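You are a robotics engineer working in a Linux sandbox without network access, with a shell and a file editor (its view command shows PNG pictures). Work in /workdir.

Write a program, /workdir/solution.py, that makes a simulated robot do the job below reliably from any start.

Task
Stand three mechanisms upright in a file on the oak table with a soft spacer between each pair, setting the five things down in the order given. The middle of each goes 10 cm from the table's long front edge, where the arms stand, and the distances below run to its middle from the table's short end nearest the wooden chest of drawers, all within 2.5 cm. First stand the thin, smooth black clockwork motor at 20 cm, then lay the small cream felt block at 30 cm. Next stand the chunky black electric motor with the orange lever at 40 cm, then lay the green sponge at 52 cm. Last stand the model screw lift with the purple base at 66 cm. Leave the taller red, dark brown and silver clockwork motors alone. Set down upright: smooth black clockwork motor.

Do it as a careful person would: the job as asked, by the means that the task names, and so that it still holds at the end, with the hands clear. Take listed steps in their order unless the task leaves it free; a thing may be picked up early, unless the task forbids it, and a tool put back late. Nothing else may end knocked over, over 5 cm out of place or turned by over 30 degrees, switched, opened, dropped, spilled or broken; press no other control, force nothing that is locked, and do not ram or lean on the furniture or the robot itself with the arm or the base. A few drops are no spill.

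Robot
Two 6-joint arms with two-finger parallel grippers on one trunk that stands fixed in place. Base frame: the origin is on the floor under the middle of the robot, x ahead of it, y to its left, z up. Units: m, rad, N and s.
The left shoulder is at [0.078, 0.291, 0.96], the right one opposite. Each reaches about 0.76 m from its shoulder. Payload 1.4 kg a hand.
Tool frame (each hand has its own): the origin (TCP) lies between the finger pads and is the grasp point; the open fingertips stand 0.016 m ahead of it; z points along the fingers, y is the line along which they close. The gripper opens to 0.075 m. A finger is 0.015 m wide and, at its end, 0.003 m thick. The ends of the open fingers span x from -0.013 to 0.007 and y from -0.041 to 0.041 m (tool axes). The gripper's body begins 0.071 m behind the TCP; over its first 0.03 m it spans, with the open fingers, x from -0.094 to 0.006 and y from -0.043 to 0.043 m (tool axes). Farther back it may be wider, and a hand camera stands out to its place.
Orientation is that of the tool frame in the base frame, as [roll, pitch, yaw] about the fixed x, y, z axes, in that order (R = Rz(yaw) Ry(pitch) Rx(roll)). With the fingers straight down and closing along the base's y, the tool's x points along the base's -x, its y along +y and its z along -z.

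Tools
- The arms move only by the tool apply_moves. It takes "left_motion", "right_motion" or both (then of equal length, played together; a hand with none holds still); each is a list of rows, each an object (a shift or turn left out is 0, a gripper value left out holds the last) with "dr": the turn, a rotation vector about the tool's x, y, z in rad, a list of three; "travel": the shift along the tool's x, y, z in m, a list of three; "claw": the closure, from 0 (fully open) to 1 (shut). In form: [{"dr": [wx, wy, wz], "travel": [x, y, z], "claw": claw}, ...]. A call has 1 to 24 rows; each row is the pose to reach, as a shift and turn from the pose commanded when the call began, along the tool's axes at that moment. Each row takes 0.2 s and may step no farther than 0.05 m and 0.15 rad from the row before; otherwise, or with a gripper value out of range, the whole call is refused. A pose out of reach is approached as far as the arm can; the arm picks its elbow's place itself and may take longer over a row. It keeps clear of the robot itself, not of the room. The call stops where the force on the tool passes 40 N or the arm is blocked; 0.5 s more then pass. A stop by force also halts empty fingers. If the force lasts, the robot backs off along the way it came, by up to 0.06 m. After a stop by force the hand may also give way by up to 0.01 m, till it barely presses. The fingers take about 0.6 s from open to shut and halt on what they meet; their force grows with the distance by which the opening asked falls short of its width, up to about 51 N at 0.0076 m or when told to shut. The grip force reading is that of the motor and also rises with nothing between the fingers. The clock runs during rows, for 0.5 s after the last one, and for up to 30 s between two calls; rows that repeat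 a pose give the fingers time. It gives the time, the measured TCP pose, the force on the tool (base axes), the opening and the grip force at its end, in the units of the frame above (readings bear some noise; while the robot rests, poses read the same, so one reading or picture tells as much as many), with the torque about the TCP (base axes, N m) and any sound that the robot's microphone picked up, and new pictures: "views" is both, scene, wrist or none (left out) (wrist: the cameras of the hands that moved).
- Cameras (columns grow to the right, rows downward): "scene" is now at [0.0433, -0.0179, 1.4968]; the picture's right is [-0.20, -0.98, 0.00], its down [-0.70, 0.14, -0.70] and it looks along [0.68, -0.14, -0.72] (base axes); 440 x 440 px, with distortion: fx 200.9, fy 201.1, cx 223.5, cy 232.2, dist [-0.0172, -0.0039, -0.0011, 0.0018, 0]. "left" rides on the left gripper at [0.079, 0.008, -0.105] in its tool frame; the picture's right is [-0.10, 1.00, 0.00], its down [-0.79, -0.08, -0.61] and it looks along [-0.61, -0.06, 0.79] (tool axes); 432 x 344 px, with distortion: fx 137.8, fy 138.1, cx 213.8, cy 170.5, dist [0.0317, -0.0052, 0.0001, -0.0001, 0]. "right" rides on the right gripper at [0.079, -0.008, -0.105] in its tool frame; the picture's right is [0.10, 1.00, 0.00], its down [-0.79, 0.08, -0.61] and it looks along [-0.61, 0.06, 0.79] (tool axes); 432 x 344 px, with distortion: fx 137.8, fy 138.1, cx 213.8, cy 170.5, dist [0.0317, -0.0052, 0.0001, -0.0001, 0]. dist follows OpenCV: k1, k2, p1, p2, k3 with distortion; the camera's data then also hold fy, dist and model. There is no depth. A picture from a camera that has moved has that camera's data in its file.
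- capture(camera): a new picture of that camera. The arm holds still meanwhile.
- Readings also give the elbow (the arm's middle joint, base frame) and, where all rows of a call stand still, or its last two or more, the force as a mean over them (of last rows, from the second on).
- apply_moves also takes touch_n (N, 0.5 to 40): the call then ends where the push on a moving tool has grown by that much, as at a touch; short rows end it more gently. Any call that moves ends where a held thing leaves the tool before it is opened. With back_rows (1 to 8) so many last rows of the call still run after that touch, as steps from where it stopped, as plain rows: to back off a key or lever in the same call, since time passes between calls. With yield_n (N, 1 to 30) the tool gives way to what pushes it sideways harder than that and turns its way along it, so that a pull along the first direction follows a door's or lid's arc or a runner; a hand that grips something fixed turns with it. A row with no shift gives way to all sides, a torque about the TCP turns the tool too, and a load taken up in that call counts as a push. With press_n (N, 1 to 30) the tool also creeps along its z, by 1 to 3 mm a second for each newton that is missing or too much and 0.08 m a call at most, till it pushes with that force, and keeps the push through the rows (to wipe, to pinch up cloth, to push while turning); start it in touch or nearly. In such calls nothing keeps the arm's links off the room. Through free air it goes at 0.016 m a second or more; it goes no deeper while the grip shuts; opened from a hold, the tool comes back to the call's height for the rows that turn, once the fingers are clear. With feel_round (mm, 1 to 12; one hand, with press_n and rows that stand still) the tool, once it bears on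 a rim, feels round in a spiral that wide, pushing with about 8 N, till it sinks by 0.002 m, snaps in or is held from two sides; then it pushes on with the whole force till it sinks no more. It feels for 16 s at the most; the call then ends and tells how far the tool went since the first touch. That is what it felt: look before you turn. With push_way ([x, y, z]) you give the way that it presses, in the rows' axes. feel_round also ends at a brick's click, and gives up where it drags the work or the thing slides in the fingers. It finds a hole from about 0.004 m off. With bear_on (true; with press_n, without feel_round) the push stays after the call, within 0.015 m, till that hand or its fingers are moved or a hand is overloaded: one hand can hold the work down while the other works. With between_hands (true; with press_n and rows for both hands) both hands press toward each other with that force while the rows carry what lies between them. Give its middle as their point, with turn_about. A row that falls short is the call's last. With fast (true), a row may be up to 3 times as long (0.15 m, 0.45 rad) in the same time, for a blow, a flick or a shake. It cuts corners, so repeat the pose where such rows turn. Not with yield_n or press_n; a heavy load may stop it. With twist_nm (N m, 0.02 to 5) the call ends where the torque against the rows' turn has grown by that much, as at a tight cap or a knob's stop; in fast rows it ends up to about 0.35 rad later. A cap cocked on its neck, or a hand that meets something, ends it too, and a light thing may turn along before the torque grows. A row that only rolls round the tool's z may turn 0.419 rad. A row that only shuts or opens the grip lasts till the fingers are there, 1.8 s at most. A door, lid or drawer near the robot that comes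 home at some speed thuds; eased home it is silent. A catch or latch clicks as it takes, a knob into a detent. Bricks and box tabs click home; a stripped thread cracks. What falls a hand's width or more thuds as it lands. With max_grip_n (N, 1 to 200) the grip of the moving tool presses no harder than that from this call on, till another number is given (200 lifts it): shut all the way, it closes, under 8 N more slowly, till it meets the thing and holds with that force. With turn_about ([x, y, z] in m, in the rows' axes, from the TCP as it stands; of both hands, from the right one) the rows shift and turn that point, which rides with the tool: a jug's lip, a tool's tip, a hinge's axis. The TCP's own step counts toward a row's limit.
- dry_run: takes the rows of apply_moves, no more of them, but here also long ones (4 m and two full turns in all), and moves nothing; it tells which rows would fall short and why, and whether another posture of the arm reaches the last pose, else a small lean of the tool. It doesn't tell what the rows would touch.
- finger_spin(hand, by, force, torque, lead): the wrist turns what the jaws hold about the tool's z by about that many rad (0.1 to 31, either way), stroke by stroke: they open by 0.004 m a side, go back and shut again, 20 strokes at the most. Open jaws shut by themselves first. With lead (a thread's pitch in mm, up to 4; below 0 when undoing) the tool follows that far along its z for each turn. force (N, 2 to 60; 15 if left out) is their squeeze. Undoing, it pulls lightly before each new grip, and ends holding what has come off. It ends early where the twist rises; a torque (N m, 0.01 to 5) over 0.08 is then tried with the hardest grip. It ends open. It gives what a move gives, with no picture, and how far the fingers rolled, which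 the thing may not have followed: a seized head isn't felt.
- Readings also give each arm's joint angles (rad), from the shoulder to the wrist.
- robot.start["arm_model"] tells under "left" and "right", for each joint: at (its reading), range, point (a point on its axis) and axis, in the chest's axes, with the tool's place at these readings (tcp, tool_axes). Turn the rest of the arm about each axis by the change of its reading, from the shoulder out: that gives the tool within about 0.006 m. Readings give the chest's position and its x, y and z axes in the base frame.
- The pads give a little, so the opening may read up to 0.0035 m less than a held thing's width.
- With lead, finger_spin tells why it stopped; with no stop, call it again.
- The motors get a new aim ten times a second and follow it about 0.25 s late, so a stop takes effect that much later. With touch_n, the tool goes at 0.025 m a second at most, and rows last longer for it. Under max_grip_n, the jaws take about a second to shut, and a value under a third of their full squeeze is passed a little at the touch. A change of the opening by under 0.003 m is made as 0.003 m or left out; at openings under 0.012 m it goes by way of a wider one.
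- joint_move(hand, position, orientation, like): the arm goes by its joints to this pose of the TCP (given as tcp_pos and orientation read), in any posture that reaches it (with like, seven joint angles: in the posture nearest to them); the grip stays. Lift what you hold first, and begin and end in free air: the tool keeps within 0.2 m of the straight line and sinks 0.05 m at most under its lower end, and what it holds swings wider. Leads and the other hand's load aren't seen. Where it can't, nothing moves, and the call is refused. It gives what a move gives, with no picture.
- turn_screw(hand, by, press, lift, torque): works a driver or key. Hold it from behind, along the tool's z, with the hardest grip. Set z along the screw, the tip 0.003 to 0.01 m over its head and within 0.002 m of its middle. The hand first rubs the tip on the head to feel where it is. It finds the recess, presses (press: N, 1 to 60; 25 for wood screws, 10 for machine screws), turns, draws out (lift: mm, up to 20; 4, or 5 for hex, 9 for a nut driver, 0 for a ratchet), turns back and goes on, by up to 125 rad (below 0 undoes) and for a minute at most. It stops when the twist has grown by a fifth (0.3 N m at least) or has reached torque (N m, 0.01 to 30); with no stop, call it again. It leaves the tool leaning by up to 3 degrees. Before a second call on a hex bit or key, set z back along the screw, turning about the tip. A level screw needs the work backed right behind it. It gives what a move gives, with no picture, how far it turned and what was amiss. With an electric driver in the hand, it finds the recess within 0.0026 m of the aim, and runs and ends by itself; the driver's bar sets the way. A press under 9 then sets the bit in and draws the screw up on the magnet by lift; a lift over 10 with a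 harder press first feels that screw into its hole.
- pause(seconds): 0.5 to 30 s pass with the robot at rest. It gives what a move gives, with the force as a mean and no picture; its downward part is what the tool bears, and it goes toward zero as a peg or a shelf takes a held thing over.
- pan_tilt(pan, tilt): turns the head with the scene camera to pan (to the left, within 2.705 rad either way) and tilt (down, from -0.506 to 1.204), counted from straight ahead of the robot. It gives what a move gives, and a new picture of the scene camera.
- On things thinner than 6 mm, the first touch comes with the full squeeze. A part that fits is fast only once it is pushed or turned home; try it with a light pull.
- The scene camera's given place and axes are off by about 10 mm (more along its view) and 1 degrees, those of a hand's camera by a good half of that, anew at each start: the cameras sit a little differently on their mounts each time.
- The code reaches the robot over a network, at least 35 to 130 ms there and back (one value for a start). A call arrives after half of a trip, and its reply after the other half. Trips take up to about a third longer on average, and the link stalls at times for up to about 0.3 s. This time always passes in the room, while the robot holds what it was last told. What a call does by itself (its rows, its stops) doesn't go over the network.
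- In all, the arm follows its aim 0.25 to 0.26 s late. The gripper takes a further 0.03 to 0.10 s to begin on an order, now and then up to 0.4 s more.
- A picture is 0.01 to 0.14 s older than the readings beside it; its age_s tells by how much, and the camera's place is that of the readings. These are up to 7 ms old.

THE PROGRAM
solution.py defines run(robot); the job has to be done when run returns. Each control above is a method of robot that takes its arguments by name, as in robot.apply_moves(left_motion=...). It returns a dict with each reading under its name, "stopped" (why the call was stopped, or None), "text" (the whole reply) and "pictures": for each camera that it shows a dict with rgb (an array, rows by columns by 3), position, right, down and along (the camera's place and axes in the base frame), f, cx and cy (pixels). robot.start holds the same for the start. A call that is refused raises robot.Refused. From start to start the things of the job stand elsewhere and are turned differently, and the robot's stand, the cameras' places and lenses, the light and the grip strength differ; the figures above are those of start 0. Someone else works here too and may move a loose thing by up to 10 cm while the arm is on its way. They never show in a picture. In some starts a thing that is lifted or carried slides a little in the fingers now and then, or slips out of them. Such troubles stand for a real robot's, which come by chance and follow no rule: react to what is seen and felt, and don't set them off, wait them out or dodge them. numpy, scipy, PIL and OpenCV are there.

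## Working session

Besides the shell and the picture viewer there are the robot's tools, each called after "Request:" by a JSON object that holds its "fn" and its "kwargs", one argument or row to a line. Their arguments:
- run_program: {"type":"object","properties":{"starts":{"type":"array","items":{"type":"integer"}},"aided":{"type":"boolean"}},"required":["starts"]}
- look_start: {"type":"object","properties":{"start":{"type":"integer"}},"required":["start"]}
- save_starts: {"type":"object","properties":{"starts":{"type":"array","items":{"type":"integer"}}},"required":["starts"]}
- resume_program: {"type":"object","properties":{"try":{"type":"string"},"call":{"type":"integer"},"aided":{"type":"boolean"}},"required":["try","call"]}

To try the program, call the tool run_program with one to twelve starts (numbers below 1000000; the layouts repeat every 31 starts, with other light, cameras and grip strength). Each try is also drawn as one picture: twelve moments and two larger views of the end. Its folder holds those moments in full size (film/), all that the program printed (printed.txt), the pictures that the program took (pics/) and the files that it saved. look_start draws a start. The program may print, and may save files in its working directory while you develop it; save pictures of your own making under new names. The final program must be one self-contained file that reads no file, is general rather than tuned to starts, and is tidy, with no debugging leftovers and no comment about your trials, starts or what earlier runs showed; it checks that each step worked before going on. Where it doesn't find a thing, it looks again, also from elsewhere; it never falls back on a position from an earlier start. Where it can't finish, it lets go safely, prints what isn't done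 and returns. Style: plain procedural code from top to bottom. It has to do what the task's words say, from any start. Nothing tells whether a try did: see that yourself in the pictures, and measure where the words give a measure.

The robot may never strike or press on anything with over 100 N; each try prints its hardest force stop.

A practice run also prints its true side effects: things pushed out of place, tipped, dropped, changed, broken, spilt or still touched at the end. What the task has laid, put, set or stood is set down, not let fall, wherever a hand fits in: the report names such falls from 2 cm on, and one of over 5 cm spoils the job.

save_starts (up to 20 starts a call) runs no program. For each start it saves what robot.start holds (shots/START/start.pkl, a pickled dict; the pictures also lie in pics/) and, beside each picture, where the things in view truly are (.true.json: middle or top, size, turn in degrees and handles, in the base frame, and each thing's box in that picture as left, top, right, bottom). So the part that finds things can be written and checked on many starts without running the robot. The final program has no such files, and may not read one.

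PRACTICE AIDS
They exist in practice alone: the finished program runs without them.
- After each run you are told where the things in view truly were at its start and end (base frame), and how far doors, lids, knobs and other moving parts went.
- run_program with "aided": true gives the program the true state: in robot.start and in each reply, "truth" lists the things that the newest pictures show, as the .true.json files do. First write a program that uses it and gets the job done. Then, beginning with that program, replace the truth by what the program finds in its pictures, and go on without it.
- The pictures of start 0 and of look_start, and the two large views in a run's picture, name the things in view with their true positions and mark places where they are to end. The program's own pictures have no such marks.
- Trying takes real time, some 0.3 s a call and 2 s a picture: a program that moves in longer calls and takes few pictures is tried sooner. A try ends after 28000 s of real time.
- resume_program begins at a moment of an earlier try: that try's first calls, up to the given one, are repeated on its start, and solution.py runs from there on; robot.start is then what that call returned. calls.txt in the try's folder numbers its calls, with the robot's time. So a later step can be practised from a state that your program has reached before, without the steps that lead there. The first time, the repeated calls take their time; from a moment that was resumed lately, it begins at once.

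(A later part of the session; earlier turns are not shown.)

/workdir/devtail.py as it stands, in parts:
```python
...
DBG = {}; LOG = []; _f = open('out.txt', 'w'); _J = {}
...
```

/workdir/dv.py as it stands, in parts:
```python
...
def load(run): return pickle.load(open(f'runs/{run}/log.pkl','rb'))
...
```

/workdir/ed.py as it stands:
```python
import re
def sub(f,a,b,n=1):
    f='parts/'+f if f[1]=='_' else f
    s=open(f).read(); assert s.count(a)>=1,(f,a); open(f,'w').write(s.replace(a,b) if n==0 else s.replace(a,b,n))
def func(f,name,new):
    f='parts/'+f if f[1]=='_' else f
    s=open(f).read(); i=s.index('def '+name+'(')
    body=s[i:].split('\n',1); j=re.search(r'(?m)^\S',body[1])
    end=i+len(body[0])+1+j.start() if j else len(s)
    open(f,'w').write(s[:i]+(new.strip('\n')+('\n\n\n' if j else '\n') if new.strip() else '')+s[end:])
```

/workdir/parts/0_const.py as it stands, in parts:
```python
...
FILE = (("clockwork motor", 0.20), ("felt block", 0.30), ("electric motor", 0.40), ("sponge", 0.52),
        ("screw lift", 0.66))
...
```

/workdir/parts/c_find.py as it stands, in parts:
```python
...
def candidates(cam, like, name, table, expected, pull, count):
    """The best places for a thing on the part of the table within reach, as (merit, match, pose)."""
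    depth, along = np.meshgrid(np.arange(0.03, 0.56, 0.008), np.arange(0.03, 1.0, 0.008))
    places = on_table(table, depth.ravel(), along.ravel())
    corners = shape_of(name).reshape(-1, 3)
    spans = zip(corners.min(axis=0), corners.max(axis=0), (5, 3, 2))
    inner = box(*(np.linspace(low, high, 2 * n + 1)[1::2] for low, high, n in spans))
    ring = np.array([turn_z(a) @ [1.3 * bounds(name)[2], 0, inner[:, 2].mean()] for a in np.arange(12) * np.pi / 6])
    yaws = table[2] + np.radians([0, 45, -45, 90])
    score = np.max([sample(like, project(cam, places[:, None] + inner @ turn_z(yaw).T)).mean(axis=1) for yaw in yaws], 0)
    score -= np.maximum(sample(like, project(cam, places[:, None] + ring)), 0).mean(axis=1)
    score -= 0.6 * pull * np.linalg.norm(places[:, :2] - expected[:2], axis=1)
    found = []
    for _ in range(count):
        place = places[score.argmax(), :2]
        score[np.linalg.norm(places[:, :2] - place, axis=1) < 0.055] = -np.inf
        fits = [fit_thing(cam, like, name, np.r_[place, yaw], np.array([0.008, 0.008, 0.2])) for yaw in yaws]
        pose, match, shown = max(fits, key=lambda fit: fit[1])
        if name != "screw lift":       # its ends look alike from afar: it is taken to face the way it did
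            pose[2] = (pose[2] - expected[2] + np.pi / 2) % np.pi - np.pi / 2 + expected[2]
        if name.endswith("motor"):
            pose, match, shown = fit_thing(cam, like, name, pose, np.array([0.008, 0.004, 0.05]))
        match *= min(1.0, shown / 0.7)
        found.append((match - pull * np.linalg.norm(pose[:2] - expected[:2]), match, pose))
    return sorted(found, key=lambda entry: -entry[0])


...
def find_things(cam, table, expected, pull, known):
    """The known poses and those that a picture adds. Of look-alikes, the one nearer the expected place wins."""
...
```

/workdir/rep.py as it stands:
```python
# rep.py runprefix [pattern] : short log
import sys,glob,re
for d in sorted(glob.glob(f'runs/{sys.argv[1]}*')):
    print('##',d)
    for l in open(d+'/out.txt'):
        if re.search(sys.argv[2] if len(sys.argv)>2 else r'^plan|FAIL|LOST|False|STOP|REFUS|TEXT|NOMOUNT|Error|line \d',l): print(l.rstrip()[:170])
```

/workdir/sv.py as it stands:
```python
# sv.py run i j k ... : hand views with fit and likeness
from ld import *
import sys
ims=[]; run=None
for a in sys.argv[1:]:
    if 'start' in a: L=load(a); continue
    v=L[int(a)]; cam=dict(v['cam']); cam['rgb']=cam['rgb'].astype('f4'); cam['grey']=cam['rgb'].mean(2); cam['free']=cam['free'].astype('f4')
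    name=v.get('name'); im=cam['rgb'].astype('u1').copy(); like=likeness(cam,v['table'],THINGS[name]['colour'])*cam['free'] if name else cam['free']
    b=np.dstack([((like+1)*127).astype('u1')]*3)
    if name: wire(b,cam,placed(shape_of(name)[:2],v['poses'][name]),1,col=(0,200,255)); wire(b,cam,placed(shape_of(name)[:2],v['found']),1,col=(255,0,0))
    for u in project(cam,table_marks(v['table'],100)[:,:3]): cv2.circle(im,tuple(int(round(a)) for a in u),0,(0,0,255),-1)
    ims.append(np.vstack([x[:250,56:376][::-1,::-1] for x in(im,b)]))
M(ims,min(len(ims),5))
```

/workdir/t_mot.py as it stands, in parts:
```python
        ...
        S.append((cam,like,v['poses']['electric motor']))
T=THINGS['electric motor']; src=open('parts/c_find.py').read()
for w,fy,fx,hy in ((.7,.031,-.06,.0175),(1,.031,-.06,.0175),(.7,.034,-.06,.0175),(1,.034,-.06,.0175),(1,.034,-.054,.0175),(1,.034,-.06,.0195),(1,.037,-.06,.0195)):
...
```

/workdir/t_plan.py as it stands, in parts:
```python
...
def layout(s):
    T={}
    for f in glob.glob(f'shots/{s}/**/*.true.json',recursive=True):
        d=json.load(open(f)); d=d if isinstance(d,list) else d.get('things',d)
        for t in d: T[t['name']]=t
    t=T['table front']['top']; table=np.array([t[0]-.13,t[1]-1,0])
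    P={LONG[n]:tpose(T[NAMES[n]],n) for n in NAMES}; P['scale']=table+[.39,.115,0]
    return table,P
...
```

Request:
{"fn": "run_program", "kwargs": {
  "starts": [1000,1001,1002,1003,1004,1005,1006,1007,1008,1009,1010,1011]
}}

```text
start 1000: the program ran to its end; ended at 289 s after 181 calls; force stops 0; side effects: none; picture: runs/024_start1000/film.png
truly, at the start (base frame, m): smooth black clockwork motor middle [0.418, -0.141, 0.798], turned 0.0 degrees; table front top [0.41, 0.6, 0.76], turned -90.0 degrees; hard felt polishing block middle [0.411, 0.028, 0.771], turned 178.0 degrees; electric motor middle [0.42, 0.137, 0.792], turned 0.0 degrees; sponge middle [0.518, -0.079, 0.776]; model screw lift middle [0.655, 0.317, 0.831], turned -90.0 degrees; knurled brush cap middle [0.392, 0.125, 0.814], turned 0.0 degrees; electric motor shaft middle [0.392, 0.124, 0.792], turned to 0.0 degrees (shut 0.0, open 360.0); smooth black clockwork motor drive shaft middle [0.437, -0.142, 0.83], turned to 0.0 degrees (shut 0.0, open 360.0); lift screw crank middle [0.692, 0.303, 0.878], turned to -0.0 degrees (shut 0.0, open 2160.0); lift platform middle [0.668, 0.317, 0.781], slid to -0.0 (shut 0.0, open 0.049)
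truly, at the end (base frame, m): smooth black clockwork motor middle [0.393, -0.199, 0.798], turned -1.0 degrees; table front top [0.41, 0.6, 0.76], turned -90.0 degrees; hard felt polishing block middle [0.379, -0.099, 0.771], turned 180.0 degrees; electric motor middle [0.374, -0.004, 0.792], turned -1.0 degrees; sponge middle [0.38, 0.124, 0.776]; model screw lift middle [0.381, 0.262, 0.831], turned -91.0 degrees
truly, parts that move: electric motor shaft turns from 0 (shut) to 360 (open) degrees: 0 at the start, 0 to 0 on the way, 0 at the end; smooth black clockwork motor drive shaft turns from 0 (shut) to 360 (open) degrees: 0 at the start, 0 to 0 on the way, 0 at the end; lift screw crank turns from 0 (shut) to 2160 (open) degrees: -0 at the start, -0 to 0.2 on the way, 0.1 at the end; lift platform slides from 0 (shut) to 49 (open) mm: -0 at the start, -0 to -0 on the way, 0 at the end; kitchen scale tare button slides from 0 (shut) to 2 (open) mm: -0 at the start, -0 to -0 on the way, -0 at the end; electric motor reversing lever turns from 0 (shut) to 28 (open) degrees: 0 at the start, 0 to 0 on the way, 0 at the end; smooth black motor brake lever turns from 0 (shut) to -22 (open) degrees: 0 at the start, 0 to 0 on the way, 0 at the end; outer terminal nut turns from 0 (shut) to 360 (open) degrees: -0 at the start, -0 to -0 on the way, -0 at the end
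All five things are in their places.

start 1001: the program ran to its end; ended at 292 s after 186 calls; force stops 0; side effects: none; picture: runs/024_start1001/film.png
truly, at the start (base frame, m): smooth black clockwork motor middle [0.484, -0.123, 0.798], turned 0.0 degrees; table front top [0.51, 0.6, 0.76], turned -90.0 degrees; hard felt polishing block middle [0.521, 0.032, 0.771], turned 31.0 degrees; electric motor middle [0.603, 0.19, 0.792], turned 0.0 degrees; sponge middle [0.625, -0.105, 0.776]; model screw lift middle [0.576, 0.33, 0.831], turned -90.0 degrees; electric motor shaft middle [0.575, 0.177, 0.792], turned to 0.0 degrees (shut 0.0, open 360.0); smooth black clockwork motor drive shaft middle [0.503, -0.123, 0.83], turned to 0.0 degrees (shut 0.0, open 360.0); lift screw crank middle [0.613, 0.316, 0.878], turned to -0.0 degrees (shut 0.0, open 2160.0); lift platform middle [0.589, 0.33, 0.781], slid to -0.0 (shut 0.0, open 0.049)
truly, at the end (base frame, m): smooth black clockwork motor middle [0.475, -0.203, 0.798], turned 0.0 degrees; table front top [0.51, 0.6, 0.76], turned -90.0 degrees; hard felt polishing block middle [0.481, -0.1, 0.771], turned 0.0 degrees; electric motor middle [0.476, -0.004, 0.792], turned -1.0 degrees; sponge middle [0.482, 0.119, 0.776]; model screw lift middle [0.481, 0.258, 0.831], turned -89.0 degrees
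truly, parts that move: electric motor shaft turns from 0 (shut) to 360 (open) degrees: 0 at the start, 0 to 0 on the way, 0 at the end; smooth black clockwork motor drive shaft turns from 0 (shut) to 360 (open) degrees: 0 at the start, 0 to 0 on the way, 0 at the end; lift screw crank turns from 0 (shut) to 2160 (open) degrees: -0 at the start, -0 to -0 on the way, 0 at the end; lift platform slides from 0 (shut) to 49 (open) mm: -0 at the start, -0 to -0 on the way, 0 at the end; kitchen scale tare button slides from 0 (shut) to 2 (open) mm: -0 at the start, -0 to -0 on the way, -0 at the end; electric motor reversing lever turns from 0 (shut) to 28 (open) degrees: 0 at the start, 0 to 0 on the way, 0 at the end; smooth black motor brake lever turns from 0 (shut) to -22 (open) degrees: 0 at the start, 0 to 0 on the way, 0 at the end; outer terminal nut turns from 0 (shut) to 360 (open) degrees: 0 at the start, 0 to 0 on the way, 0 at the end
All five things are in their places.

start 1002: the program ran to its end; ended at 292 s after 183 calls; force stops 0; side effects: none; picture: runs/024_start1002/film.png
truly, at the start (base frame, m): smooth black clockwork motor middle [0.511, -0.248, 0.798], turned 0.0 degrees; table front top [0.46, 0.55, 0.76], turned -90.0 degrees; hard felt polishing block middle [0.461, -0.054, 0.771], turned -148.0 degrees; electric motor middle [0.547, 0.072, 0.792], turned 0.0 degrees; sponge middle [0.638, -0.15, 0.776]; model screw lift middle [0.609, 0.36, 0.831], turned -90.0 degrees; smooth black clockwork motor drive shaft middle [0.53, -0.249, 0.83], turned to 0.0 degrees (shut 0.0, open 360.0); lift screw crank middle [0.646, 0.346, 0.878], turned to -0.0 degrees (shut 0.0, open 2160.0); lift platform middle [0.622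, 0.36, 0.781], slid to -0.0 (shut 0.0, open 0.049)
truly, at the end (base frame, m): smooth black clockwork motor middle [0.427, -0.251, 0.798], turned 0.0 degrees; table front top [0.46, 0.55, 0.76], turned -90.0 degrees; hard felt polishing block middle [0.432, -0.15, 0.771], turned -180.0 degrees; electric motor middle [0.428, -0.044, 0.792], turned 0.0 degrees; sponge middle [0.433, 0.07, 0.776]; model screw lift middle [0.432, 0.21, 0.831], turned -90.0 degrees
truly, parts that move: smooth black clockwork motor drive shaft turns from 0 (shut) to 360 (open) degrees: 0 at the start, 0 to 0 on the way, 0 at the end; lift screw crank turns from 0 (shut) to 2160 (open) degrees: -0 at the start, -0 to -0 on the way, 0 at the end; lift platform slides from 0 (shut) to 49 (open) mm: -0 at the start, -0 to -0 on the way, 0 at the end; kitchen scale tare button slides from 0 (shut) to 2 (open) mm: -0 at the start, -0 to -0 on the way, -0 at the end; electric motor shaft turns from 0 (shut) to 360 (open) degrees: 0 at the start, 0 to 0 on the way, 0 at the end; electric motor reversing lever turns from 0 (shut) to 28 (open) degrees: 0 at the start, 0 to 0 on the way, 0 at the end; speed knob turns from 0 (shut) to 270 (open) degrees: 0 at the start, 0 to 0 on the way, 0 at the end; nickel motor reversing lever turns from 0 (shut) to 24 (open) degrees: -0 at the start, -0 to -0 on the way, -0 at the end
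All five things are in their places.

start 1003: the program ran to its end; ended at 299 s after 190 calls; force stops 0; side effects: none; picture: runs/024_start1003/film.png
truly, at the start (base frame, m): smooth black clockwork motor middle [0.52, -0.164, 0.798], turned 0.0 degrees; table front top [0.46, 0.6, 0.76], turned -90.0 degrees; hard felt polishing block middle [0.546, -0.05, 0.771], turned -79.0 degrees; electric motor middle [0.527, 0.1, 0.792], turned 0.0 degrees; sponge middle [0.649, -0.108, 0.776]; model screw lift middle [0.691, 0.26, 0.831], turned -90.0 degrees
truly, at the end (base frame, m): smooth black clockwork motor middle [0.429, -0.2, 0.798], turned 0.0 degrees; table front top [0.46, 0.6, 0.76], turned -90.0 degrees; hard felt polishing block middle [0.433, -0.102, 0.771], turned -91.0 degrees; electric motor middle [0.425, 0.001, 0.792], turned 0.0 degrees; sponge middle [0.436, 0.117, 0.776]; model screw lift middle [0.429, 0.26, 0.831], turned -90.0 degrees
truly, parts that move: lift screw crank turns from 0 (shut) to 2160 (open) degrees: -0 at the start, -0 to -0 on the way, 0 at the end; lift platform slides from 0 (shut) to 49 (open) mm: -0 at the start, -0 to -0 on the way, 0 at the end; smooth black clockwork motor drive shaft turns from 0 (shut) to 360 (open) degrees: 0 at the start, 0 to 0 on the way, 0 at the end; kitchen scale tare button slides from 0 (shut) to 2 (open) mm: -0 at the start, -0 to -0 on the way, -0 at the end; electric motor shaft turns from 0 (shut) to 360 (open) degrees: 0 at the start, 0 to 0 on the way, -0 at the end; electric motor reversing lever turns from 0 (shut) to 28 (open) degrees: 0 at the start, 0 to 0 on the way, 0 at the end; speed knob turns from 0 (shut) to 270 (open) degrees: 0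 at the start, 0 to 0 on the way, 0 at the end
All five things are in their places.

start 1004: the program ran to its end; ended at 289 s after 178 calls; force stops 0; side effects: none; picture: runs/024_start1004/film.png
truly, at the start (base frame, m): smooth black clockwork motor middle [0.499, -0.124, 0.798], turned 0.0 degrees; table front top [0.46, 0.6, 0.76], turned -90.0 degrees; hard felt polishing block middle [0.577, 0.024, 0.771], turned -16.0 degrees; electric motor middle [0.55, 0.102, 0.792], turned 0.0 degrees; sponge middle [0.614, -0.102, 0.776]; model screw lift middle [0.547, 0.249, 0.831], turned -90.0 degrees; electric motor shaft middle [0.522, 0.089, 0.792], turned to 0.0 degrees (shut 0.0, open 360.0); lift screw crank middle [0.584, 0.235, 0.878], turned to -0.0 degrees (shut 0.0, open 2160.0); lift platform middle [0.56, 0.249, 0.781], slid to -0.0 (shut 0.0, open 0.049); smooth black clockwork motor drive shaft middle [0.518, -0.124, 0.83], turned to 0.0 degrees (shut 0.0, open 360.0)
truly, at the end (base frame, m): smooth black clockwork motor middle [0.427, -0.2, 0.798], turned 0.0 degrees; table front top [0.46, 0.6, 0.76], turned -90.0 degrees; hard felt polishing block middle [0.432, -0.101, 0.771], turned -88.0 degrees; electric motor middle [0.425, 0.005, 0.792], turned 0.0 degrees; sponge middle [0.431, 0.118, 0.776]; model screw lift middle [0.431, 0.258, 0.831], turned -90.0 degrees
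truly, parts that move: electric motor shaft turns from 0 (shut) to 360 (open) degrees: 0 at the start, 0 to 0 on the way, -0 at the end; lift screw crank turns from 0 (shut) to 2160 (open) degrees: -0 at the start, -0 to 0.3 on the way, 0.1 at the end; lift platform slides from 0 (shut) to 49 (open) mm: -0 at the start, -0 to -0 on the way, 0 at the end; smooth black clockwork motor drive shaft turns from 0 (shut) to 360 (open) degrees: 0 at the start, 0 to 0 on the way, 0 at the end; kitchen scale tare button slides from 0 (shut) to 2 (open) mm: -0 at the start, -0 to -0 on the way, -0 at the end; electric motor reversing lever turns from 0 (shut) to 28 (open) degrees: 0 at the start, 0 to 0 on the way, 0 at the end; outer terminal nut turns from 0 (shut) to 360 (open) degrees: -0 at the start, -0 to -0 on the way, -0 at the end; nickel motor brake lever turns from 0 (shut) to 20 (open) degrees: -0 at the start, -0 to -0 on the way, -0 at the end
All five things are in their places.

start 1005: the program ran to its end; ended at 291 s after 184 calls; force stops 0; side effects: none; picture: runs/024_start1005/film.png
truly, at the start (base frame, m): smooth black clockwork motor middle [0.487, -0.207, 0.798], turned 0.0 degrees; table front top [0.41, 0.6, 0.76], turned -90.0 degrees; hard felt polishing block middle [0.416, 0.012, 0.771], turned 25.0 degrees; electric motor middle [0.481, 0.115, 0.792], turned 0.0 degrees; sponge middle [0.659, -0.154, 0.776]; model screw lift middle [0.633, 0.295, 0.831], turned -90.0 degrees; electric motor shaft middle [0.453, 0.102, 0.792], turned to 0.0 degrees (shut 0.0, open 360.0); smooth black clockwork motor drive shaft middle [0.506, -0.208, 0.83], turned to 0.0 degrees (shut 0.0, open 360.0); lift screw crank middle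 [0.67, 0.281, 0.878], turned to -0.0 degrees (shut 0.0, open 2160.0); lift platform middle [0.646, 0.295, 0.781], slid to -0.0 (shut 0.0, open 0.049)
truly, at the end (base frame, m): smooth black clockwork motor middle [0.375, -0.201, 0.798], turned -1.0 degrees; table front top [0.41, 0.6, 0.76], turned -90.0 degrees; hard felt polishing block middle [0.383, -0.1, 0.771], turned 0.0 degrees; electric motor middle [0.381, 0.009, 0.792], turned 0.0 degrees; sponge middle [0.386, 0.111, 0.776]; model screw lift middle [0.38, 0.258, 0.831], turned -87.0 degrees; lift screw crank middle [0.418, 0.246, 0.878], turned to 0.0 degrees (shut 0.0, open 2160.0)
truly, parts that move: electric motor shaft turns from 0 (shut) to 360 (open) degrees: 0 at the start, 0 to 0 on the way, -0 at the end; smooth black clockwork motor drive shaft turns from 0 (shut) to 360 (open) degrees: 0 at the start, 0 to 0 on the way, 0 at the end; lift screw crank turns from 0 (shut) to 2160 (open) degrees: -0 at the start, -0 to -0 on the way, 0 at the end; lift platform slides from 0 (shut) to 49 (open) mm: -0 at the start, -0 to -0 on the way, -0 at the end; kitchen scale tare button slides from 0 (shut) to 2 (open) mm: -0 at the start, -0 to -0 on the way, -0 at the end; electric motor reversing lever turns from 0 (shut) to 28 (open) degrees: 0 at the start, 0 to 0 on the way, 0 at the end; outer terminal nut turns from 0 (shut) to 360 (open) degrees: -0 at the start, -0 to -0 on the way, -0 at the end; speed knob turns from 0 (shut) to 270 (open) degrees: 0 at the start, 0 to 0 on the way, 0 at the end
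All five things are in their places.

start 1006: the program ran to its end; ended at 277 s after 181 calls; force stops 0; side effects: none; picture: runs/024_start1006/film.png
truly, at the start (base frame, m): smooth black clockwork motor middle [0.505, -0.098, 0.798], turned 0.0 degrees; table front top [0.46, 0.65, 0.76], turned -90.0 degrees; hard felt polishing block middle [0.573, 0.093, 0.771], turned -175.0 degrees; electric motor middle [0.539, 0.185, 0.792], turned 0.0 degrees; sponge middle [0.675, 0.008, 0.776]; model screw lift middle [0.717, 0.323, 0.831], turned -90.0 degrees; electric motor shaft middle [0.511, 0.172, 0.792], turned to 0.0 degrees (shut 0.0, open 360.0); smooth black clockwork motor drive shaft middle [0.524, -0.099, 0.83], turned to 0.0 degrees (shut 0.0, open 360.0); lift screw crank middle [0.754, 0.309, 0.878], turned to -0.0 degrees (shut 0.0, open 2160.0); lift platform middle [0.73, 0.323, 0.781], slid to -0.0 (shut 0.0, open 0.049)
truly, at the end (base frame, m): smooth black clockwork motor middle [0.422, -0.151, 0.798], turned 1.0 degrees; table front top [0.46, 0.65, 0.76], turned -90.0 degrees; hard felt polishing block middle [0.43, -0.054, 0.771], turned -179.0 degrees; electric motor middle [0.427, 0.048, 0.792], turned -1.0 degrees; sponge middle [0.438, 0.166, 0.776]; model screw lift middle [0.431, 0.306, 0.831], turned -89.0 degrees; lift screw crank middle [0.469, 0.293, 0.878], turned to 0.0 degrees (shut 0.0, open 2160.0)
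truly, parts that move: electric motor shaft turns from 0 (shut) to 360 (open) degrees: 0 at the start, 0 to 0 on the way, 0 at the end; smooth black clockwork motor drive shaft turns from 0 (shut) to 360 (open) degrees: 0 at the start, 0 to 0 on the way, -0 at the end; lift screw crank turns from 0 (shut) to 2160 (open) degrees: -0 at the start, -0 to 0.1 on the way, 0 at the end; lift platform slides from 0 (shut) to 49 (open) mm: -0 at the start, -0 to -0 on the way, 0 at the end; kitchen scale tare button slides from 0 (shut) to 2 (open) mm: -0 at the start, -0 to -0 on the way, -0 at the end; electric motor reversing lever turns from 0 (shut) to 28 (open) degrees: 0 at the start, 0 to 0 on the way, 0 at the end; speed knob turns from 0 (shut) to 270 (open) degrees: 0 at the start, 0 to 0 on the way, 0 at the end
All five things are in their places.

start 1007: the program ran to its end; ended at 330 s after 216 calls; force stops 0; side effects: none; picture: runs/024_start1007/film.png
truly, at the start (base frame, m): smooth black clockwork motor middle [0.502, -0.163, 0.798], turned 0.0 degrees; table front top [0.46, 0.6, 0.76], turned -90.0 degrees; hard felt polishing block middle [0.562, -0.084, 0.771], turned -174.0 degrees; electric motor middle [0.474, 0.126, 0.792], turned 0.0 degrees; sponge middle [0.685, -0.112, 0.776]; model screw lift middle [0.619, 0.26, 0.831], turned -90.0 degrees; lift screw crank middle [0.656, 0.246, 0.878], turned to -0.0 degrees (shut 0.0, open 2160.0); smooth black clockwork motor drive shaft middle [0.521, -0.164, 0.83], turned to 0.0 degrees (shut 0.0, open 360.0); lift platform middle [0.632, 0.26, 0.781], slid to -0.0 (shut 0.0, open 0.049)
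truly, at the end (base frame, m): smooth black clockwork motor middle [0.426, -0.2, 0.798], turned 0.0 degrees; table front top [0.46, 0.6, 0.76], turned -90.0 degrees; hard felt polishing block middle [0.435, -0.103, 0.771], turned 180.0 degrees; electric motor middle [0.431, 0.006, 0.792], turned 1.0 degrees; sponge middle [0.432, 0.119, 0.776]; model screw lift middle [0.426, 0.257, 0.831], turned -86.0 degrees
truly, parts that move: lift screw crank turns from 0 (shut) to 2160 (open) degrees: -0 at the start, -0 to 0.2 on the way, 0.1 at the end; smooth black clockwork motor drive shaft turns from 0 (shut) to 360 (open) degrees: 0 at the start, 0 to 0 on the way, 0 at the end; lift platform slides from 0 (shut) to 49 (open) mm: -0 at the start, -0 to -0 on the way, 0 at the end; electric motor shaft turns from 0 (shut) to 360 (open) degrees: 0 at the start, 0 to 0 on the way, -0 at the end; kitchen scale tare button slides from 0 (shut) to 2 (open) mm: -0 at the start, -0 to -0 on the way, -0 at the end; electric motor reversing lever turns from 0 (shut) to 28 (open) degrees: 0 at the start, 0 to 0 on the way, 0 at the end; outer terminal nut turns from 0 (shut) to 360 (open) degrees: -0 at the start, -0 to -0 on the way, 0 at the end; smooth black motor brake lever turns from 0 (shut) to -22 (open) degrees: 0 at the start, 0 to 0 on the way, 0 at the end
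All five things are in their places.

start 1008: the program ran to its end; ended at 343 s after 215 calls; force stops 0; side effects: none; picture: runs/024_start1008/film.png
truly, at the start (base frame, m): smooth black clockwork motor middle [0.508, -0.19, 0.798], turned 0.0 degrees; table front top [0.46, 0.6, 0.76], turned -90.0 degrees; hard felt polishing block middle [0.544, -0.085, 0.771], turned 89.0 degrees; electric motor middle [0.544, 0.13, 0.792], turned 0.0 degrees; sponge middle [0.634, -0.07, 0.776]; model screw lift middle [0.681, 0.295, 0.831], turned -90.0 degrees; electric motor shaft middle [0.516, 0.117, 0.792], turned to 0.0 degrees (shut 0.0, open 360.0); smooth black clockwork motor drive shaft middle [0.527, -0.19, 0.83], turned to 0.0 degrees (shut 0.0, open 360.0); lift screw crank middle [0.718, 0.281, 0.878], turned to -0.0 degrees (shut 0.0, open 2160.0)
truly, at the end (base frame, m): smooth black clockwork motor middle [0.427, -0.202, 0.798], turned 1.0 degrees; table front top [0.46, 0.6, 0.76], turned -90.0 degrees; hard felt polishing block middle [0.432, -0.103, 0.771], turned 91.0 degrees; electric motor middle [0.431, 0.011, 0.792], turned 0.0 degrees; sponge middle [0.438, 0.113, 0.776]; model screw lift middle [0.437, 0.261, 0.831], turned -88.0 degrees
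truly, parts that move: electric motor shaft turns from 0 (shut) to 360 (open) degrees: 0 at the start, 0 to 0 on the way, 0 at the end; smooth black clockwork motor drive shaft turns from 0 (shut) to 360 (open) degrees: 0 at the start, 0 to 0 on the way, 0 at the end; lift screw crank turns from 0 (shut) to 2160 (open) degrees: -0 at the start, -0 to -0 on the way, -0 at the end; lift platform slides from 0 (shut) to 49 (open) mm: -0 at the start, -0 to -0 on the way, -0 at the end; kitchen scale tare button slides from 0 (shut) to 2 (open) mm: -0 at the start, -0 to -0 on the way, -0 at the end; electric motor reversing lever turns from 0 (shut) to 28 (open) degrees: 0 at the start, 0 to 0 on the way, 0 at the end; smooth black motor brake lever turns from 0 (shut) to -22 (open) degrees: 0 at the start, 0 to 0 on the way, 0 at the end; smooth black motor reversing lever turns from 0 (shut) to -20 (open) degrees: 0 at the start, 0 to 0 on the way, 0 at the end
All five things are in their places.

start 1009: the program ran to its end; ended at 285 s after 179 calls; force stops 0; side effects: none; picture: runs/024_start1009/film.png
truly, at the start (base frame, m): smooth black clockwork motor middle [0.465, -0.185, 0.798], turned 0.0 degrees; table front top [0.46, 0.55, 0.76], turned -90.0 degrees; hard felt polishing block middle [0.508, -0.064, 0.771], turned 172.0 degrees; electric motor middle [0.505, 0.086, 0.792], turned 0.0 degrees; sponge middle [0.64, -0.14, 0.776]; model screw lift middle [0.625, 0.212, 0.831], turned -90.0 degrees; electric motor shaft middle [0.477, 0.073, 0.792], turned to 0.0 degrees (shut 0.0, open 360.0); smooth black clockwork motor drive shaft middle [0.484, -0.186, 0.83], turned to 0.0 degrees (shut 0.0, open 360.0); lift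 screw crank middle [0.662, 0.198, 0.878], turned to -0.0 degrees (shut 0.0, open 2160.0)
truly, at the end (base frame, m): smooth black clockwork motor middle [0.427, -0.25, 0.798], turned 0.0 degrees; table front top [0.46, 0.55, 0.76], turned -90.0 degrees; hard felt polishing block middle [0.431, -0.153, 0.771], turned -180.0 degrees; electric motor middle [0.434, -0.053, 0.792], turned 1.0 degrees; sponge middle [0.432, 0.072, 0.776]; model screw lift middle [0.431, 0.208, 0.831], turned -91.0 degrees
truly, parts that move: electric motor shaft turns from 0 (shut) to 360 (open) degrees: 0 at the start, 0 to 0 on the way, 0 at the end; smooth black clockwork motor drive shaft turns from 0 (shut) to 360 (open) degrees: 0 at the start, 0 to 0 on the way, -0 at the end; lift screw crank turns from 0 (shut) to 2160 (open) degrees: -0 at the start, -0 to -0 on the way, -0 at the end; lift platform slides from 0 (shut) to 49 (open) mm: -0 at the start, -0 to -0 on the way, -0 at the end; kitchen scale tare button slides from 0 (shut) to 2 (open) mm: -0 at the start, -0 to -0 on the way, -0 at the end; electric motor reversing lever turns from 0 (shut) to 28 (open) degrees: 0 at the start, 0 to 0 on the way, 0 at the end; smooth black motor brake lever turns from 0 (shut) to -22 (open) degrees: 0 at the start, 0 to 0 on the way, 0 at the end; speed knob turns from 0 (shut) to 270 (open) degrees: 0 at the start, 0 to 0 on the way, 0 at the end
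All five things are in their places.

start 1010: the program ran to its end; ended at 362 s after 238 calls; force stops 0; side effects: none; picture: runs/024_start1010/film.png
truly, at the start (base frame, m): smooth black clockwork motor middle [0.504, -0.162, 0.798], turned 0.0 degrees; table front top [0.46, 0.6, 0.76], turned -90.0 degrees; hard felt polishing block middle [0.491, -0.056, 0.771], turned 107.0 degrees; electric motor middle [0.569, 0.128, 0.792], turned 0.0 degrees; sponge middle [0.619, -0.109, 0.776]; model screw lift middle [0.672, 0.254, 0.831], turned -90.0 degrees; lift screw crank middle [0.709, 0.24, 0.878], turned to -0.0 degrees (shut 0.0, open 2160.0); smooth black clockwork motor drive shaft middle [0.523, -0.163, 0.83], turned to 0.0 degrees (shut 0.0, open 360.0); lift platform middle [0.685, 0.254, 0.781], slid to -0.0 (shut 0.0, open 0.049)
truly, at the end (base frame, m): smooth black clockwork motor middle [0.428, -0.202, 0.798], turned 0.0 degrees; table front top [0.46, 0.6, 0.76], turned -90.0 degrees; hard felt polishing block middle [0.433, -0.102, 0.771], turned 89.0 degrees; electric motor middle [0.425, 0.006, 0.792], turned -1.0 degrees; sponge middle [0.431, 0.119, 0.776]; model screw lift middle [0.433, 0.262, 0.831], turned -90.0 degrees
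truly, parts that move: lift screw crank turns from 0 (shut) to 2160 (open) degrees: -0 at the start, -0 to 0.6 on the way, 0.5 at the end; smooth black clockwork motor drive shaft turns from 0 (shut) to 360 (open) degrees: 0 at the start, 0 to 0 on the way, 0 at the end; lift platform slides from 0 (shut) to 49 (open) mm: -0 at the start, -0 to -0 on the way, 0 at the end; electric motor shaft turns from 0 (shut) to 360 (open) degrees: 0 at the start, 0 to 0 on the way, -0 at the end; kitchen scale tare button slides from 0 (shut) to 2 (open) mm: -0 at the start, -0 to -0 on the way, -0 at the end; electric motor reversing lever turns from 0 (shut) to 28 (open) degrees: 0 at the start, 0 to 0 on the way, 0 at the end; speed knob turns from 0 (shut) to 270 (open) degrees: 0 at the start, 0 to 0 on the way, 0 at the end; smooth black motor brake lever turns from 0 (shut) to -22 (open) degrees: 0 at the start, 0 to 0 on the way, 0 at the end
All five things are in their places.

start 1011: the program ran to its end; ended at 291 s after 184 calls; force stops 0; side effects: none; picture: runs/024_start1011/film.png
truly, at the start (base frame, m): smooth black clockwork motor middle [0.522, -0.159, 0.798], turned 0.0 degrees; table front top [0.46, 0.65, 0.76], turned -90.0 degrees; hard felt polishing block middle [0.456, 0.082, 0.771], turned -44.0 degrees; electric motor middle [0.501, 0.172, 0.792], turned 0.0 degrees; sponge middle [0.586, -0.001, 0.776]; model screw lift middle [0.586, 0.375, 0.831], turned -90.0 degrees; knurled brush cap middle [0.473, 0.16, 0.814], turned 0.0 degrees; electric motor shaft middle [0.473, 0.159, 0.792], turned to 0.0 degrees (shut 0.0, open 360.0); lift platform middle [0.599, 0.375, 0.781], slid to -0.0 (shut 0.0, open 0.049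); smooth black clockwork motor drive shaft middle [0.541, -0.16, 0.83], turned to 0.0 degrees (shut 0.0, open 360.0); kitchen scale tare button middle [0.634, -0.29, 0.779], slid to -0.0 (shut 0.0, open 0.002)
truly, at the end (base frame, m): smooth black clockwork motor middle [0.423, -0.152, 0.798], turned 0.0 degrees; table front top [0.46, 0.65, 0.76], turned -90.0 degrees; hard felt polishing block middle [0.432, -0.05, 0.771], turned -89.0 degrees; electric motor middle [0.426, 0.05, 0.792], turned 1.0 degrees; sponge middle [0.433, 0.17, 0.776]; model screw lift middle [0.431, 0.307, 0.831], turned -91.0 degrees; lift screw crank middle [0.467, 0.293, 0.878], turned to 0.1 degrees (shut 0.0, open 2160.0)
truly, parts that move: electric motor shaft turns from 0 (shut) to 360 (open) degrees: 0 at the start, 0 to 0 on the way, -0 at the end; lift platform slides from 0 (shut) to 49 (open) mm: -0 at the start, -0 to -0 on the way, 0 at the end; smooth black clockwork motor drive shaft turns from 0 (shut) to 360 (open) degrees: 0 at the start, 0 to 0 on the way, 0 at the end; kitchen scale tare button slides from 0 (shut) to 2 (open) mm: -0 at the start, -0 to -0 on the way, -0 at the end; lift screw crank turns from 0 (shut) to 2160 (open) degrees: -0 at the start, -0 to 0.1 on the way, 0.1 at the end; electric motor reversing lever turns from 0 (shut) to 28 (open) degrees: 0 at the start, 0 to 0 on the way, 0 at the end; outer terminal nut turns from 0 (shut) to 360 (open) degrees: -0 at the start, -0 to -0 on the way, -0 at the end; power switch slides from 0 (shut) to 12 (open) mm: 0 at the start, 0 to 0 on the way, 0 at the end
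All five things are in their places.
```

```bash
cd /workdir && cp solution.py sol_024.py; python rep.py 024 'FAIL|STOP|REFUS|TEXT|LOST|ROOM|False|line \d' | cut -c1-150; for s in 1007 1008 1010; do echo "# $s"; grep -E '^(survey|plan)' runs/024_start$s/out.txt | cut -c1-175; done
```

```text
## runs/024_start1000
## runs/024_start1001
## runs/024_start1002
## runs/024_start1003
  refit felt block d[-31 41][0.8] match 0.79 shown 1.00 LOST
 take c56 felt block False held None pad[0 0 21]
## runs/024_start1004
## runs/024_start1005
## runs/024_start1006
## runs/024_start1007
## runs/024_start1008
 take c62 felt block False held 0.0568 pad[-8 0 30]
## runs/024_start1009
## runs/024_start1010
  refit screw lift d[-26 18][-1.1] match 0.47 shown 1.00 LOST
 take c201 screw lift False held None pad[38 -30 70]
## runs/024_start1011
# 1007
survey c14 t18 screw[293 662]-0/0.60 scale[388 115]-0/0.88 spong[354 288]-0/0.89 clock[172 237]-1/0.56 elect[144 527]0/0.82 felt [233 316]7/0.81 
plan clockwork motor 0s cost 2 right pad[-27 0 42] turn/tilt[0.0 25.0] open51 h12 stops [('[100 200]', 0)]
survey c45 t67 screw[293 662]-0/0.60 scale[390 114]0/0.89 spong[354 289]-0/0.89 clock[95 200]-0/0.64 elect[144 527]-0/0.83 felt [232 316]6/0.82 
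plan felt block 0s cost 3 right pad[0 0 21] turn/tilt[0.0 30.0] open68 h12 stops [('[100 300]', 0)]
survey c77 t116 screw[293 662]-0/0.61 scale[389 114]-0/0.88 spong[355 288]1/0.88 clock[94 201]-0/0.64 elect[144 527]-0/0.83 felt [104 297]0/0.78 
plan electric motor 0s cost 3 left pad[-19 0 58] turn/tilt[0.0 25.0] open65 h12 stops [('[100 400]', 0)]
survey c107 t164 screw[293 662]-0/0.60 scale[388 115]0/0.88 spong[355 289]0/0.88 clock[94 201]-0/0.64 elect[101 407]-1/0.74 felt [104 297]0/0.78 
plan sponge 3s cost 15 right pad[-25 0 26] turn/tilt[0.0 40.0] open75 h42 stops [('[210 520]', 0), ('[100 520]', 0)]
survey c147 t229 screw[293 662]-0/0.61 scale[388 115]0/0.88 spong[113 508]-1/0.95 clock[94 201]-0/0.65 elect[101 407]-1/0.74 felt [104 297]0/0.78 
plan sponge 0s cost 4 left pad[0 0 26] turn/tilt[0.0 25.0] open75 h12 stops [('[100 520]', 0)]
survey c181 t275 screw[293 662]-0/0.60 scale[390 114]0/0.89 spong[100 520]1/0.96 clock[95 201]-0/0.65 elect[101 406]-1/0.74 felt [104 297]0/0.78 
plan screw lift 0s cost 6 left pad[38 -30 70] turn/tilt[0.0 68.0] open33 h12 stops [('[100 660]', 0)]
survey c216 t329 screw[96 659]4/0.66 scale[390 114]0/0.89 spong[100 520]1/0.96 clock[95 201]-0/0.66 elect[101 407]-1/0.75 felt [104 298]-0/0.78 
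# 1008
survey c14 t19 screw[355 696]-1/0.59 scale[389 116]-0/0.89 spong[301 331]-0/0.89 clock[180 210]-1/0.66 elect[216 531]-1/0.82 felt [226 317]39/0.84 
plan clockwork motor 0s cost 2 right pad[-27 0 42] turn/tilt[0.0 25.0] open51 h12 stops [('[100 200]', 0)]
survey c45 t68 screw[354 696]-1/0.61 scale[389 115]-0/0.90 spong[301 331]-1/0.91 clock[97 198]0/0.71 elect[216 531]-0/0.80 felt [227 317]37/0.85 
plan felt block 0s cost 21 right pad[-12 0 21] turn/tilt[0.0 25.0] open68 h12 stops [('[100 300]', 0)]
survey c73 t117 screw[354 696]-1/0.61 scale[389 115]-0/0.90 spong[303 331]-0/0.89 clock[97 199]0/0.71 elect[216 531]-1/0.80 felt [222 318]76/0.84 
plan felt block 0s cost 6 right pad[0 0 21] turn/tilt[-90.0 35.0] open75 h12 stops [('[100 300]', 90)]
survey c105 t166 screw[354 697]-1/0.61 scale[389 115]0/0.90 spong[302 331]-0/0.88 clock[97 198]1/0.71 elect[216 531]-1/0.80 felt [102 297]89/0.74 
plan electric motor 0s cost 3 left pad[-19 0 58] turn/tilt[0.0 25.0] open65 h12 stops [('[100 400]', 0)]
survey c141 t220 screw[354 696]-1/0.61 scale[389 115]-0/0.90 spong[306 330]-1/0.91 clock[97 198]1/0.70 elect[103 411]-3/0.76 felt [102 297]89/0.74 
plan sponge 2s cost 11 right pad[0 0 26] turn/tilt[0.0 40.0] open75 h42 stops [('[210 520]', 29), ('[100 520]', 0)]
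survey c180 t286 screw[354 696]-1/0.60 scale[389 115]0/0.90 spong[106 514]1/0.95 clock[97 198]0/0.70 elect[103 412]-1/0.77 felt [102 297]89/0.75 
plan screw lift 0s cost 7 left pad[38 -30 70] turn/tilt[0.0 68.0] open33 h12 stops [('[100 660]', 0)]
survey c215 t342 screw[107 663]1/0.66 scale[389 115]-0/0.90 spong[106 514]1/0.95 clock[97 198]1/0.72 elect[103 411]-3/0.78 felt [102 297]89/0.73 
# 1010
survey c14 t19 screw[344 655]-1/0.76 scale[391 114]-0/0.86 spong[288 291]-0/0.84 clock[175 238]-0/0.64 elect[240 529]0/0.81 felt [160 344]-72/0.80 
plan clockwork motor 0s cost 2 right pad[-27 0 42] turn/tilt[0.0 25.0] open51 h12 stops [('[100 200]', 0)]
survey c49 t72 screw[343 655]-1/0.76 scale[390 114]0/0.86 spong[287 290]-0/0.87 clock[99 198]-0/0.69 elect[240 528]-0/0.81 felt [160 344]-71/0.84 
plan felt block 0s cost 5 right pad[0 0 21] turn/tilt[90.0 25.0] open75 h12 stops [('[100 300]', -90)]
survey c84 t123 screw[343 655]-0/0.76 scale[390 114]0/0.87 spong[287 291]-0/0.87 clock[99 198]-0/0.70 elect[240 528]0/0.81 felt [102 298]-90/0.81 
plan electric motor 0s cost 3 left pad[-19 0 58] turn/tilt[0.0 30.0] open65 h12 stops [('[100 400]', 0)]
survey c119 t177 screw[344 655]-1/0.78 scale[391 114]0/0.87 spong[288 290]-0/0.87 clock[99 198]-0/0.70 elect[96 406]-2/0.72 felt [102 298]-90/0.81 
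plan sponge 1s cost 9 right pad[0 0 26] turn/tilt[0.0 35.0] open75 h28 stops [('[210 520]', 29), ('[99 520]', 0)]
survey c159 t242 screw[344 656]-1/0.78 scale[392 114]1/0.87 spong[115 511]-0/0.94 clock[99 198]-0/0.70 elect[96 406]-2/0.71 felt [102 298]-90/0.81 
plan sponge 0s cost 4 left pad[0 0 26] turn/tilt[0.0 25.0] open75 h12 stops [('[99 520]', 0)]
survey c197 t293 screw[344 656]-1/0.78 scale[390 114]0/0.86 spong[99 519]0/0.95 clock[99 198]-0/0.70 elect[96 407]-3/0.72 felt [102 298]-90/0.81 
plan screw lift 0s cost 7 left pad[38 -30 70] turn/tilt[0.0 68.0] open33 h12 stops [('[99 660]', 0)]
survey c206 t309 screw[292 667]9/0.77 scale[391 114]0/0.87 spong[99 519]0/0.95 clock[98 198]-0/0.70 elect[96 406]-2/0.72 felt [102 298]-91/0.81 
plan screw lift 0s cost 7 left pad[38 30 70] turn/tilt[0.0 68.0] open33 h12 stops [('[99 660]', 0)]
survey c238 t361 screw[102 663]-0/0.85 scale[391 114]0/0.87 spong[99 519]0/0.95 clock[98 198]-0/0.71 elect[96 407]-3/0.72 felt [102 298]-90/0.81 
```

```bash
cd /workdir && grep -E 'view[45] |refit felt' runs/024_start1008/out.txt | head -4; python ss2.py felt 024.1008:0 024.1008:1 024.1008:2 020.47:0 020.47:1 023.16:0 && cp v/a.png v/b.png && python sv.py 024_start1008 4 5 && python - <<'E'
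import cv2,numpy as np
a=cv2.imread('v/a.png'); b=cv2.imread('v/b.png'); b=np.vstack([b,np.zeros((a.shape[0]-b.shape[0],b.shape[1],3),'u1')]); cv2.imwrite('v/a.png',np.hstack([b,a]))
E
```

```text
  view4 c51 right err[-0 -4 -7][-1.0 2.5 0.0] n125 
  refit felt block d[-8 -3][5.9] match 0.48 shown 1.00 
  view5 c55 right err[0 -3 -6][-0.8 2.6 -0.0] n107 
  refit felt block d[-3 -3][6.2] match 0.61 shown 1.00 
024.1008:0 [228. 221. 202.] [190. 152. 107.] [229. 189. 131.]
024.1008:1 [235. 229. 217.] [194. 156. 110.] [229. 189. 131.]
024.1008:2 [238. 234. 219.] [206. 164. 115.] [229. 189. 131.]
020.47:0 [213. 208. 192.] [206. 165. 114.] [242. 198. 132.]
020.47:1 [251. 250. 236.] [230. 186. 129.] [242. 198. 133.]
023.16:0 [247. 233. 200.] [202. 161. 108.] [248. 192. 119.]
```

View /workdir/v/a.png

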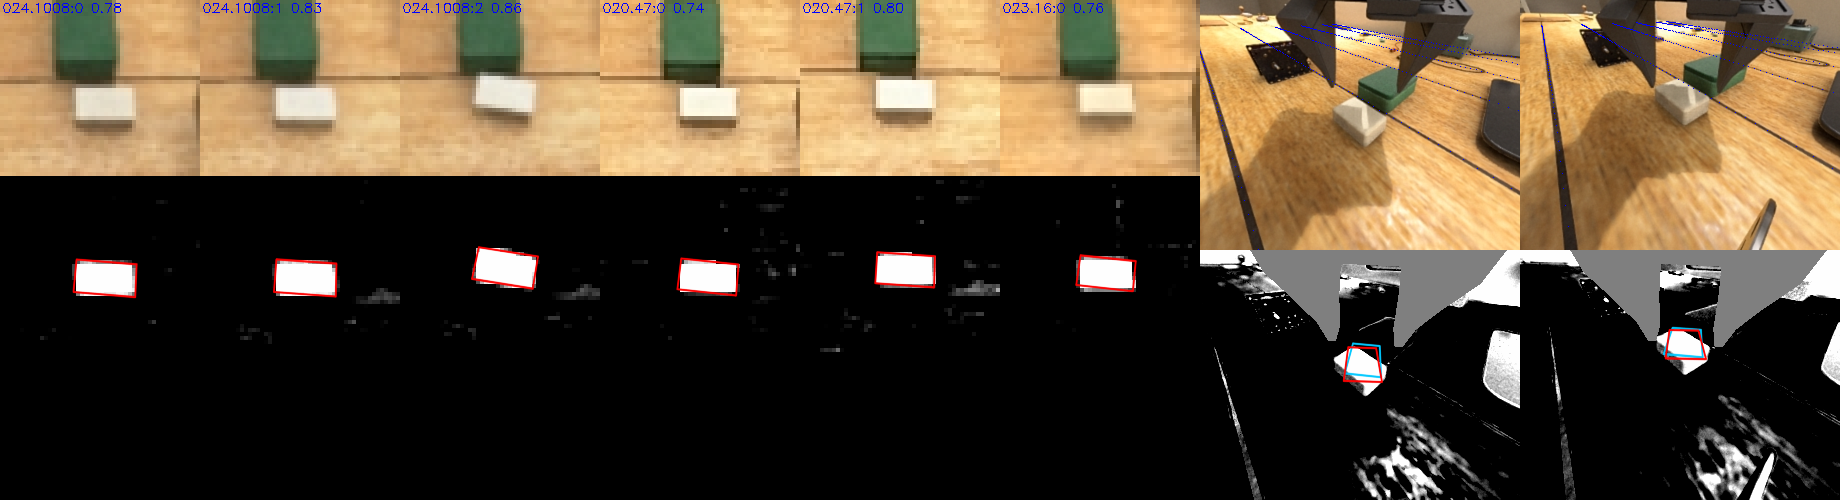

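```bash
cd /workdir && python - <<'E'
from ed import *
sub('c_find.py','max(fits, key=lambda fit: fit[1])','max(fits, key=lambda fit: fit[1] * fit[2])')
E
cat > t_first.py <<'E'
# first survey view of logged runs against the true layout
from t_plan import *
import os,multiprocessing as mp
def one(r):
    s=int(r.split('start')[1]); table,T=layout(s%31)
    v=pickle.load(open(r+'/scenes.pkl','rb'))[0]
    cam=dict(v['cam']); cam['rgb']=cam['rgb'].astype('f4'); cam['grey']=cam['rgb'].mean(2); cam['free']=cam['free'].astype('f4')
    P=find_things(cam,v['table'],v['expected'],v.get('pull',.5),{}); E=[]
    for n,_ in FILE:
        e=P[n]-T[n] if n in P else np.full(3,np.nan); e[2]=(e[2]+np.pi/2)%np.pi-np.pi/2; E.append(np.r_[e*[1000,1000,57.3],DBG[n]])
    return np.array(E)
rs=[r for d in sys.argv[1:] for r in sorted(glob.glob(f'runs/{d}*')) if os.path.exists(r+'/scenes.pkl') and os.path.getsize(r+'/scenes.pkl')>99]
with mp.Pool(2) as p: E=np.array(p.map(one,rs))
for i,(n,_) in enumerate(FILE):
    print(n,np.nanmean(E[:,i],0).round(1),np.nanstd(E[:,i],0).round(1),'min match',E[:,i,3].min().round(2))
    for r,e in zip(rs,E[:,i]):
        if not(np.abs(e[:2]).max()<9 and abs(e[2])<9): print('    ',r[5:],e.round(1))
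E
time python t_first.py 014 015 016 020 022 023 024
```

```text
clockwork motor [ 2.4 -0.2 -0.5  0.6] [2.6 0.7 1.1 0.1] min match 0.38
     024_start1011 [ 9.9 -1.8 -2.7  0.6]
felt block [1.  0.1 0.  0.8] [1.  0.7 1.3 0.1] min match 0.45
electric motor [1.8 1.1 0.2 0.8] [0.8 0.4 1.1 0. ] min match 0.67
sponge [0.9 0.3 0.2 0.9] [2.6 0.7 0.9 0.1] min match 0.72
     024_start1009 [10.5 -0.3 -0.2  0.8]
screw lift [ 3.   1.9 -0.2  0.6] [1.2 0.6 0.7 0.1] min match 0.43
real	1m8.310s
user	2m6.023s
sys	0m9.175s
```

```bash
cd /workdir; cat > t_moves.py <<'E'
import glob,re,sys,numpy as np
for f in sorted(g for d in sys.argv[1:] for g in glob.glob(f'runs/{d}*/out.txt')):
    prev=None; touched=set()
    for l in open(f):
        if l.startswith(' take') and 'None' not in l: touched.add(l.split()[2][:5].strip())
        if l.startswith('survey'):
            P={k.strip():np.array([x,y,a],float) for k,x,y,a in re.findall(r'(\w[\w ]{4})\[(-?\d+) (-?\d+)\](-?\d+)',l)}
            if prev:
                for k in P:
                    if k in prev and k not in touched and np.linalg.norm((P[k]-prev[k])[:2])>15: print(f[5:-8],k,prev[k],'->',P[k],round(np.linalg.norm((P[k]-prev[k])[:2])))
            prev=P; touched=set()
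E
python t_moves.py 013 014 015 016 020 022 023 024
```

```text
014_start7 felt [143. 379.  82.] -> [237. 365.  68.] 95
014_start8 felt [130. 427.  -1.] -> [183. 460. -10.] 62
015_start16 clock [208. 532. -15.] -> [326. 467. -11.] 135
015_start16 screw [354. 698.  -1.] -> [346. 740. -29.] 43
015_start16 clock [326. 467. -11.] -> [192. 264. -22.] 243
015_start17 felt [180. 385.  -9.] -> [265. 431.  -2.] 97
015_start19 felt [125. 432. -44.] -> [ 85. 476. -44.] 59
016_start16 screw [352. 698.  -1.] -> [405. 674.  -3.] 58
020_start47 felt [215. 314.  80.] -> [134. 273.  85.] 91
024_start1003 felt [217. 349. -80.] -> [186. 394. -72.] 55
024_start1010 screw [344. 656.  -1.] -> [292. 667.   9.] 53
```

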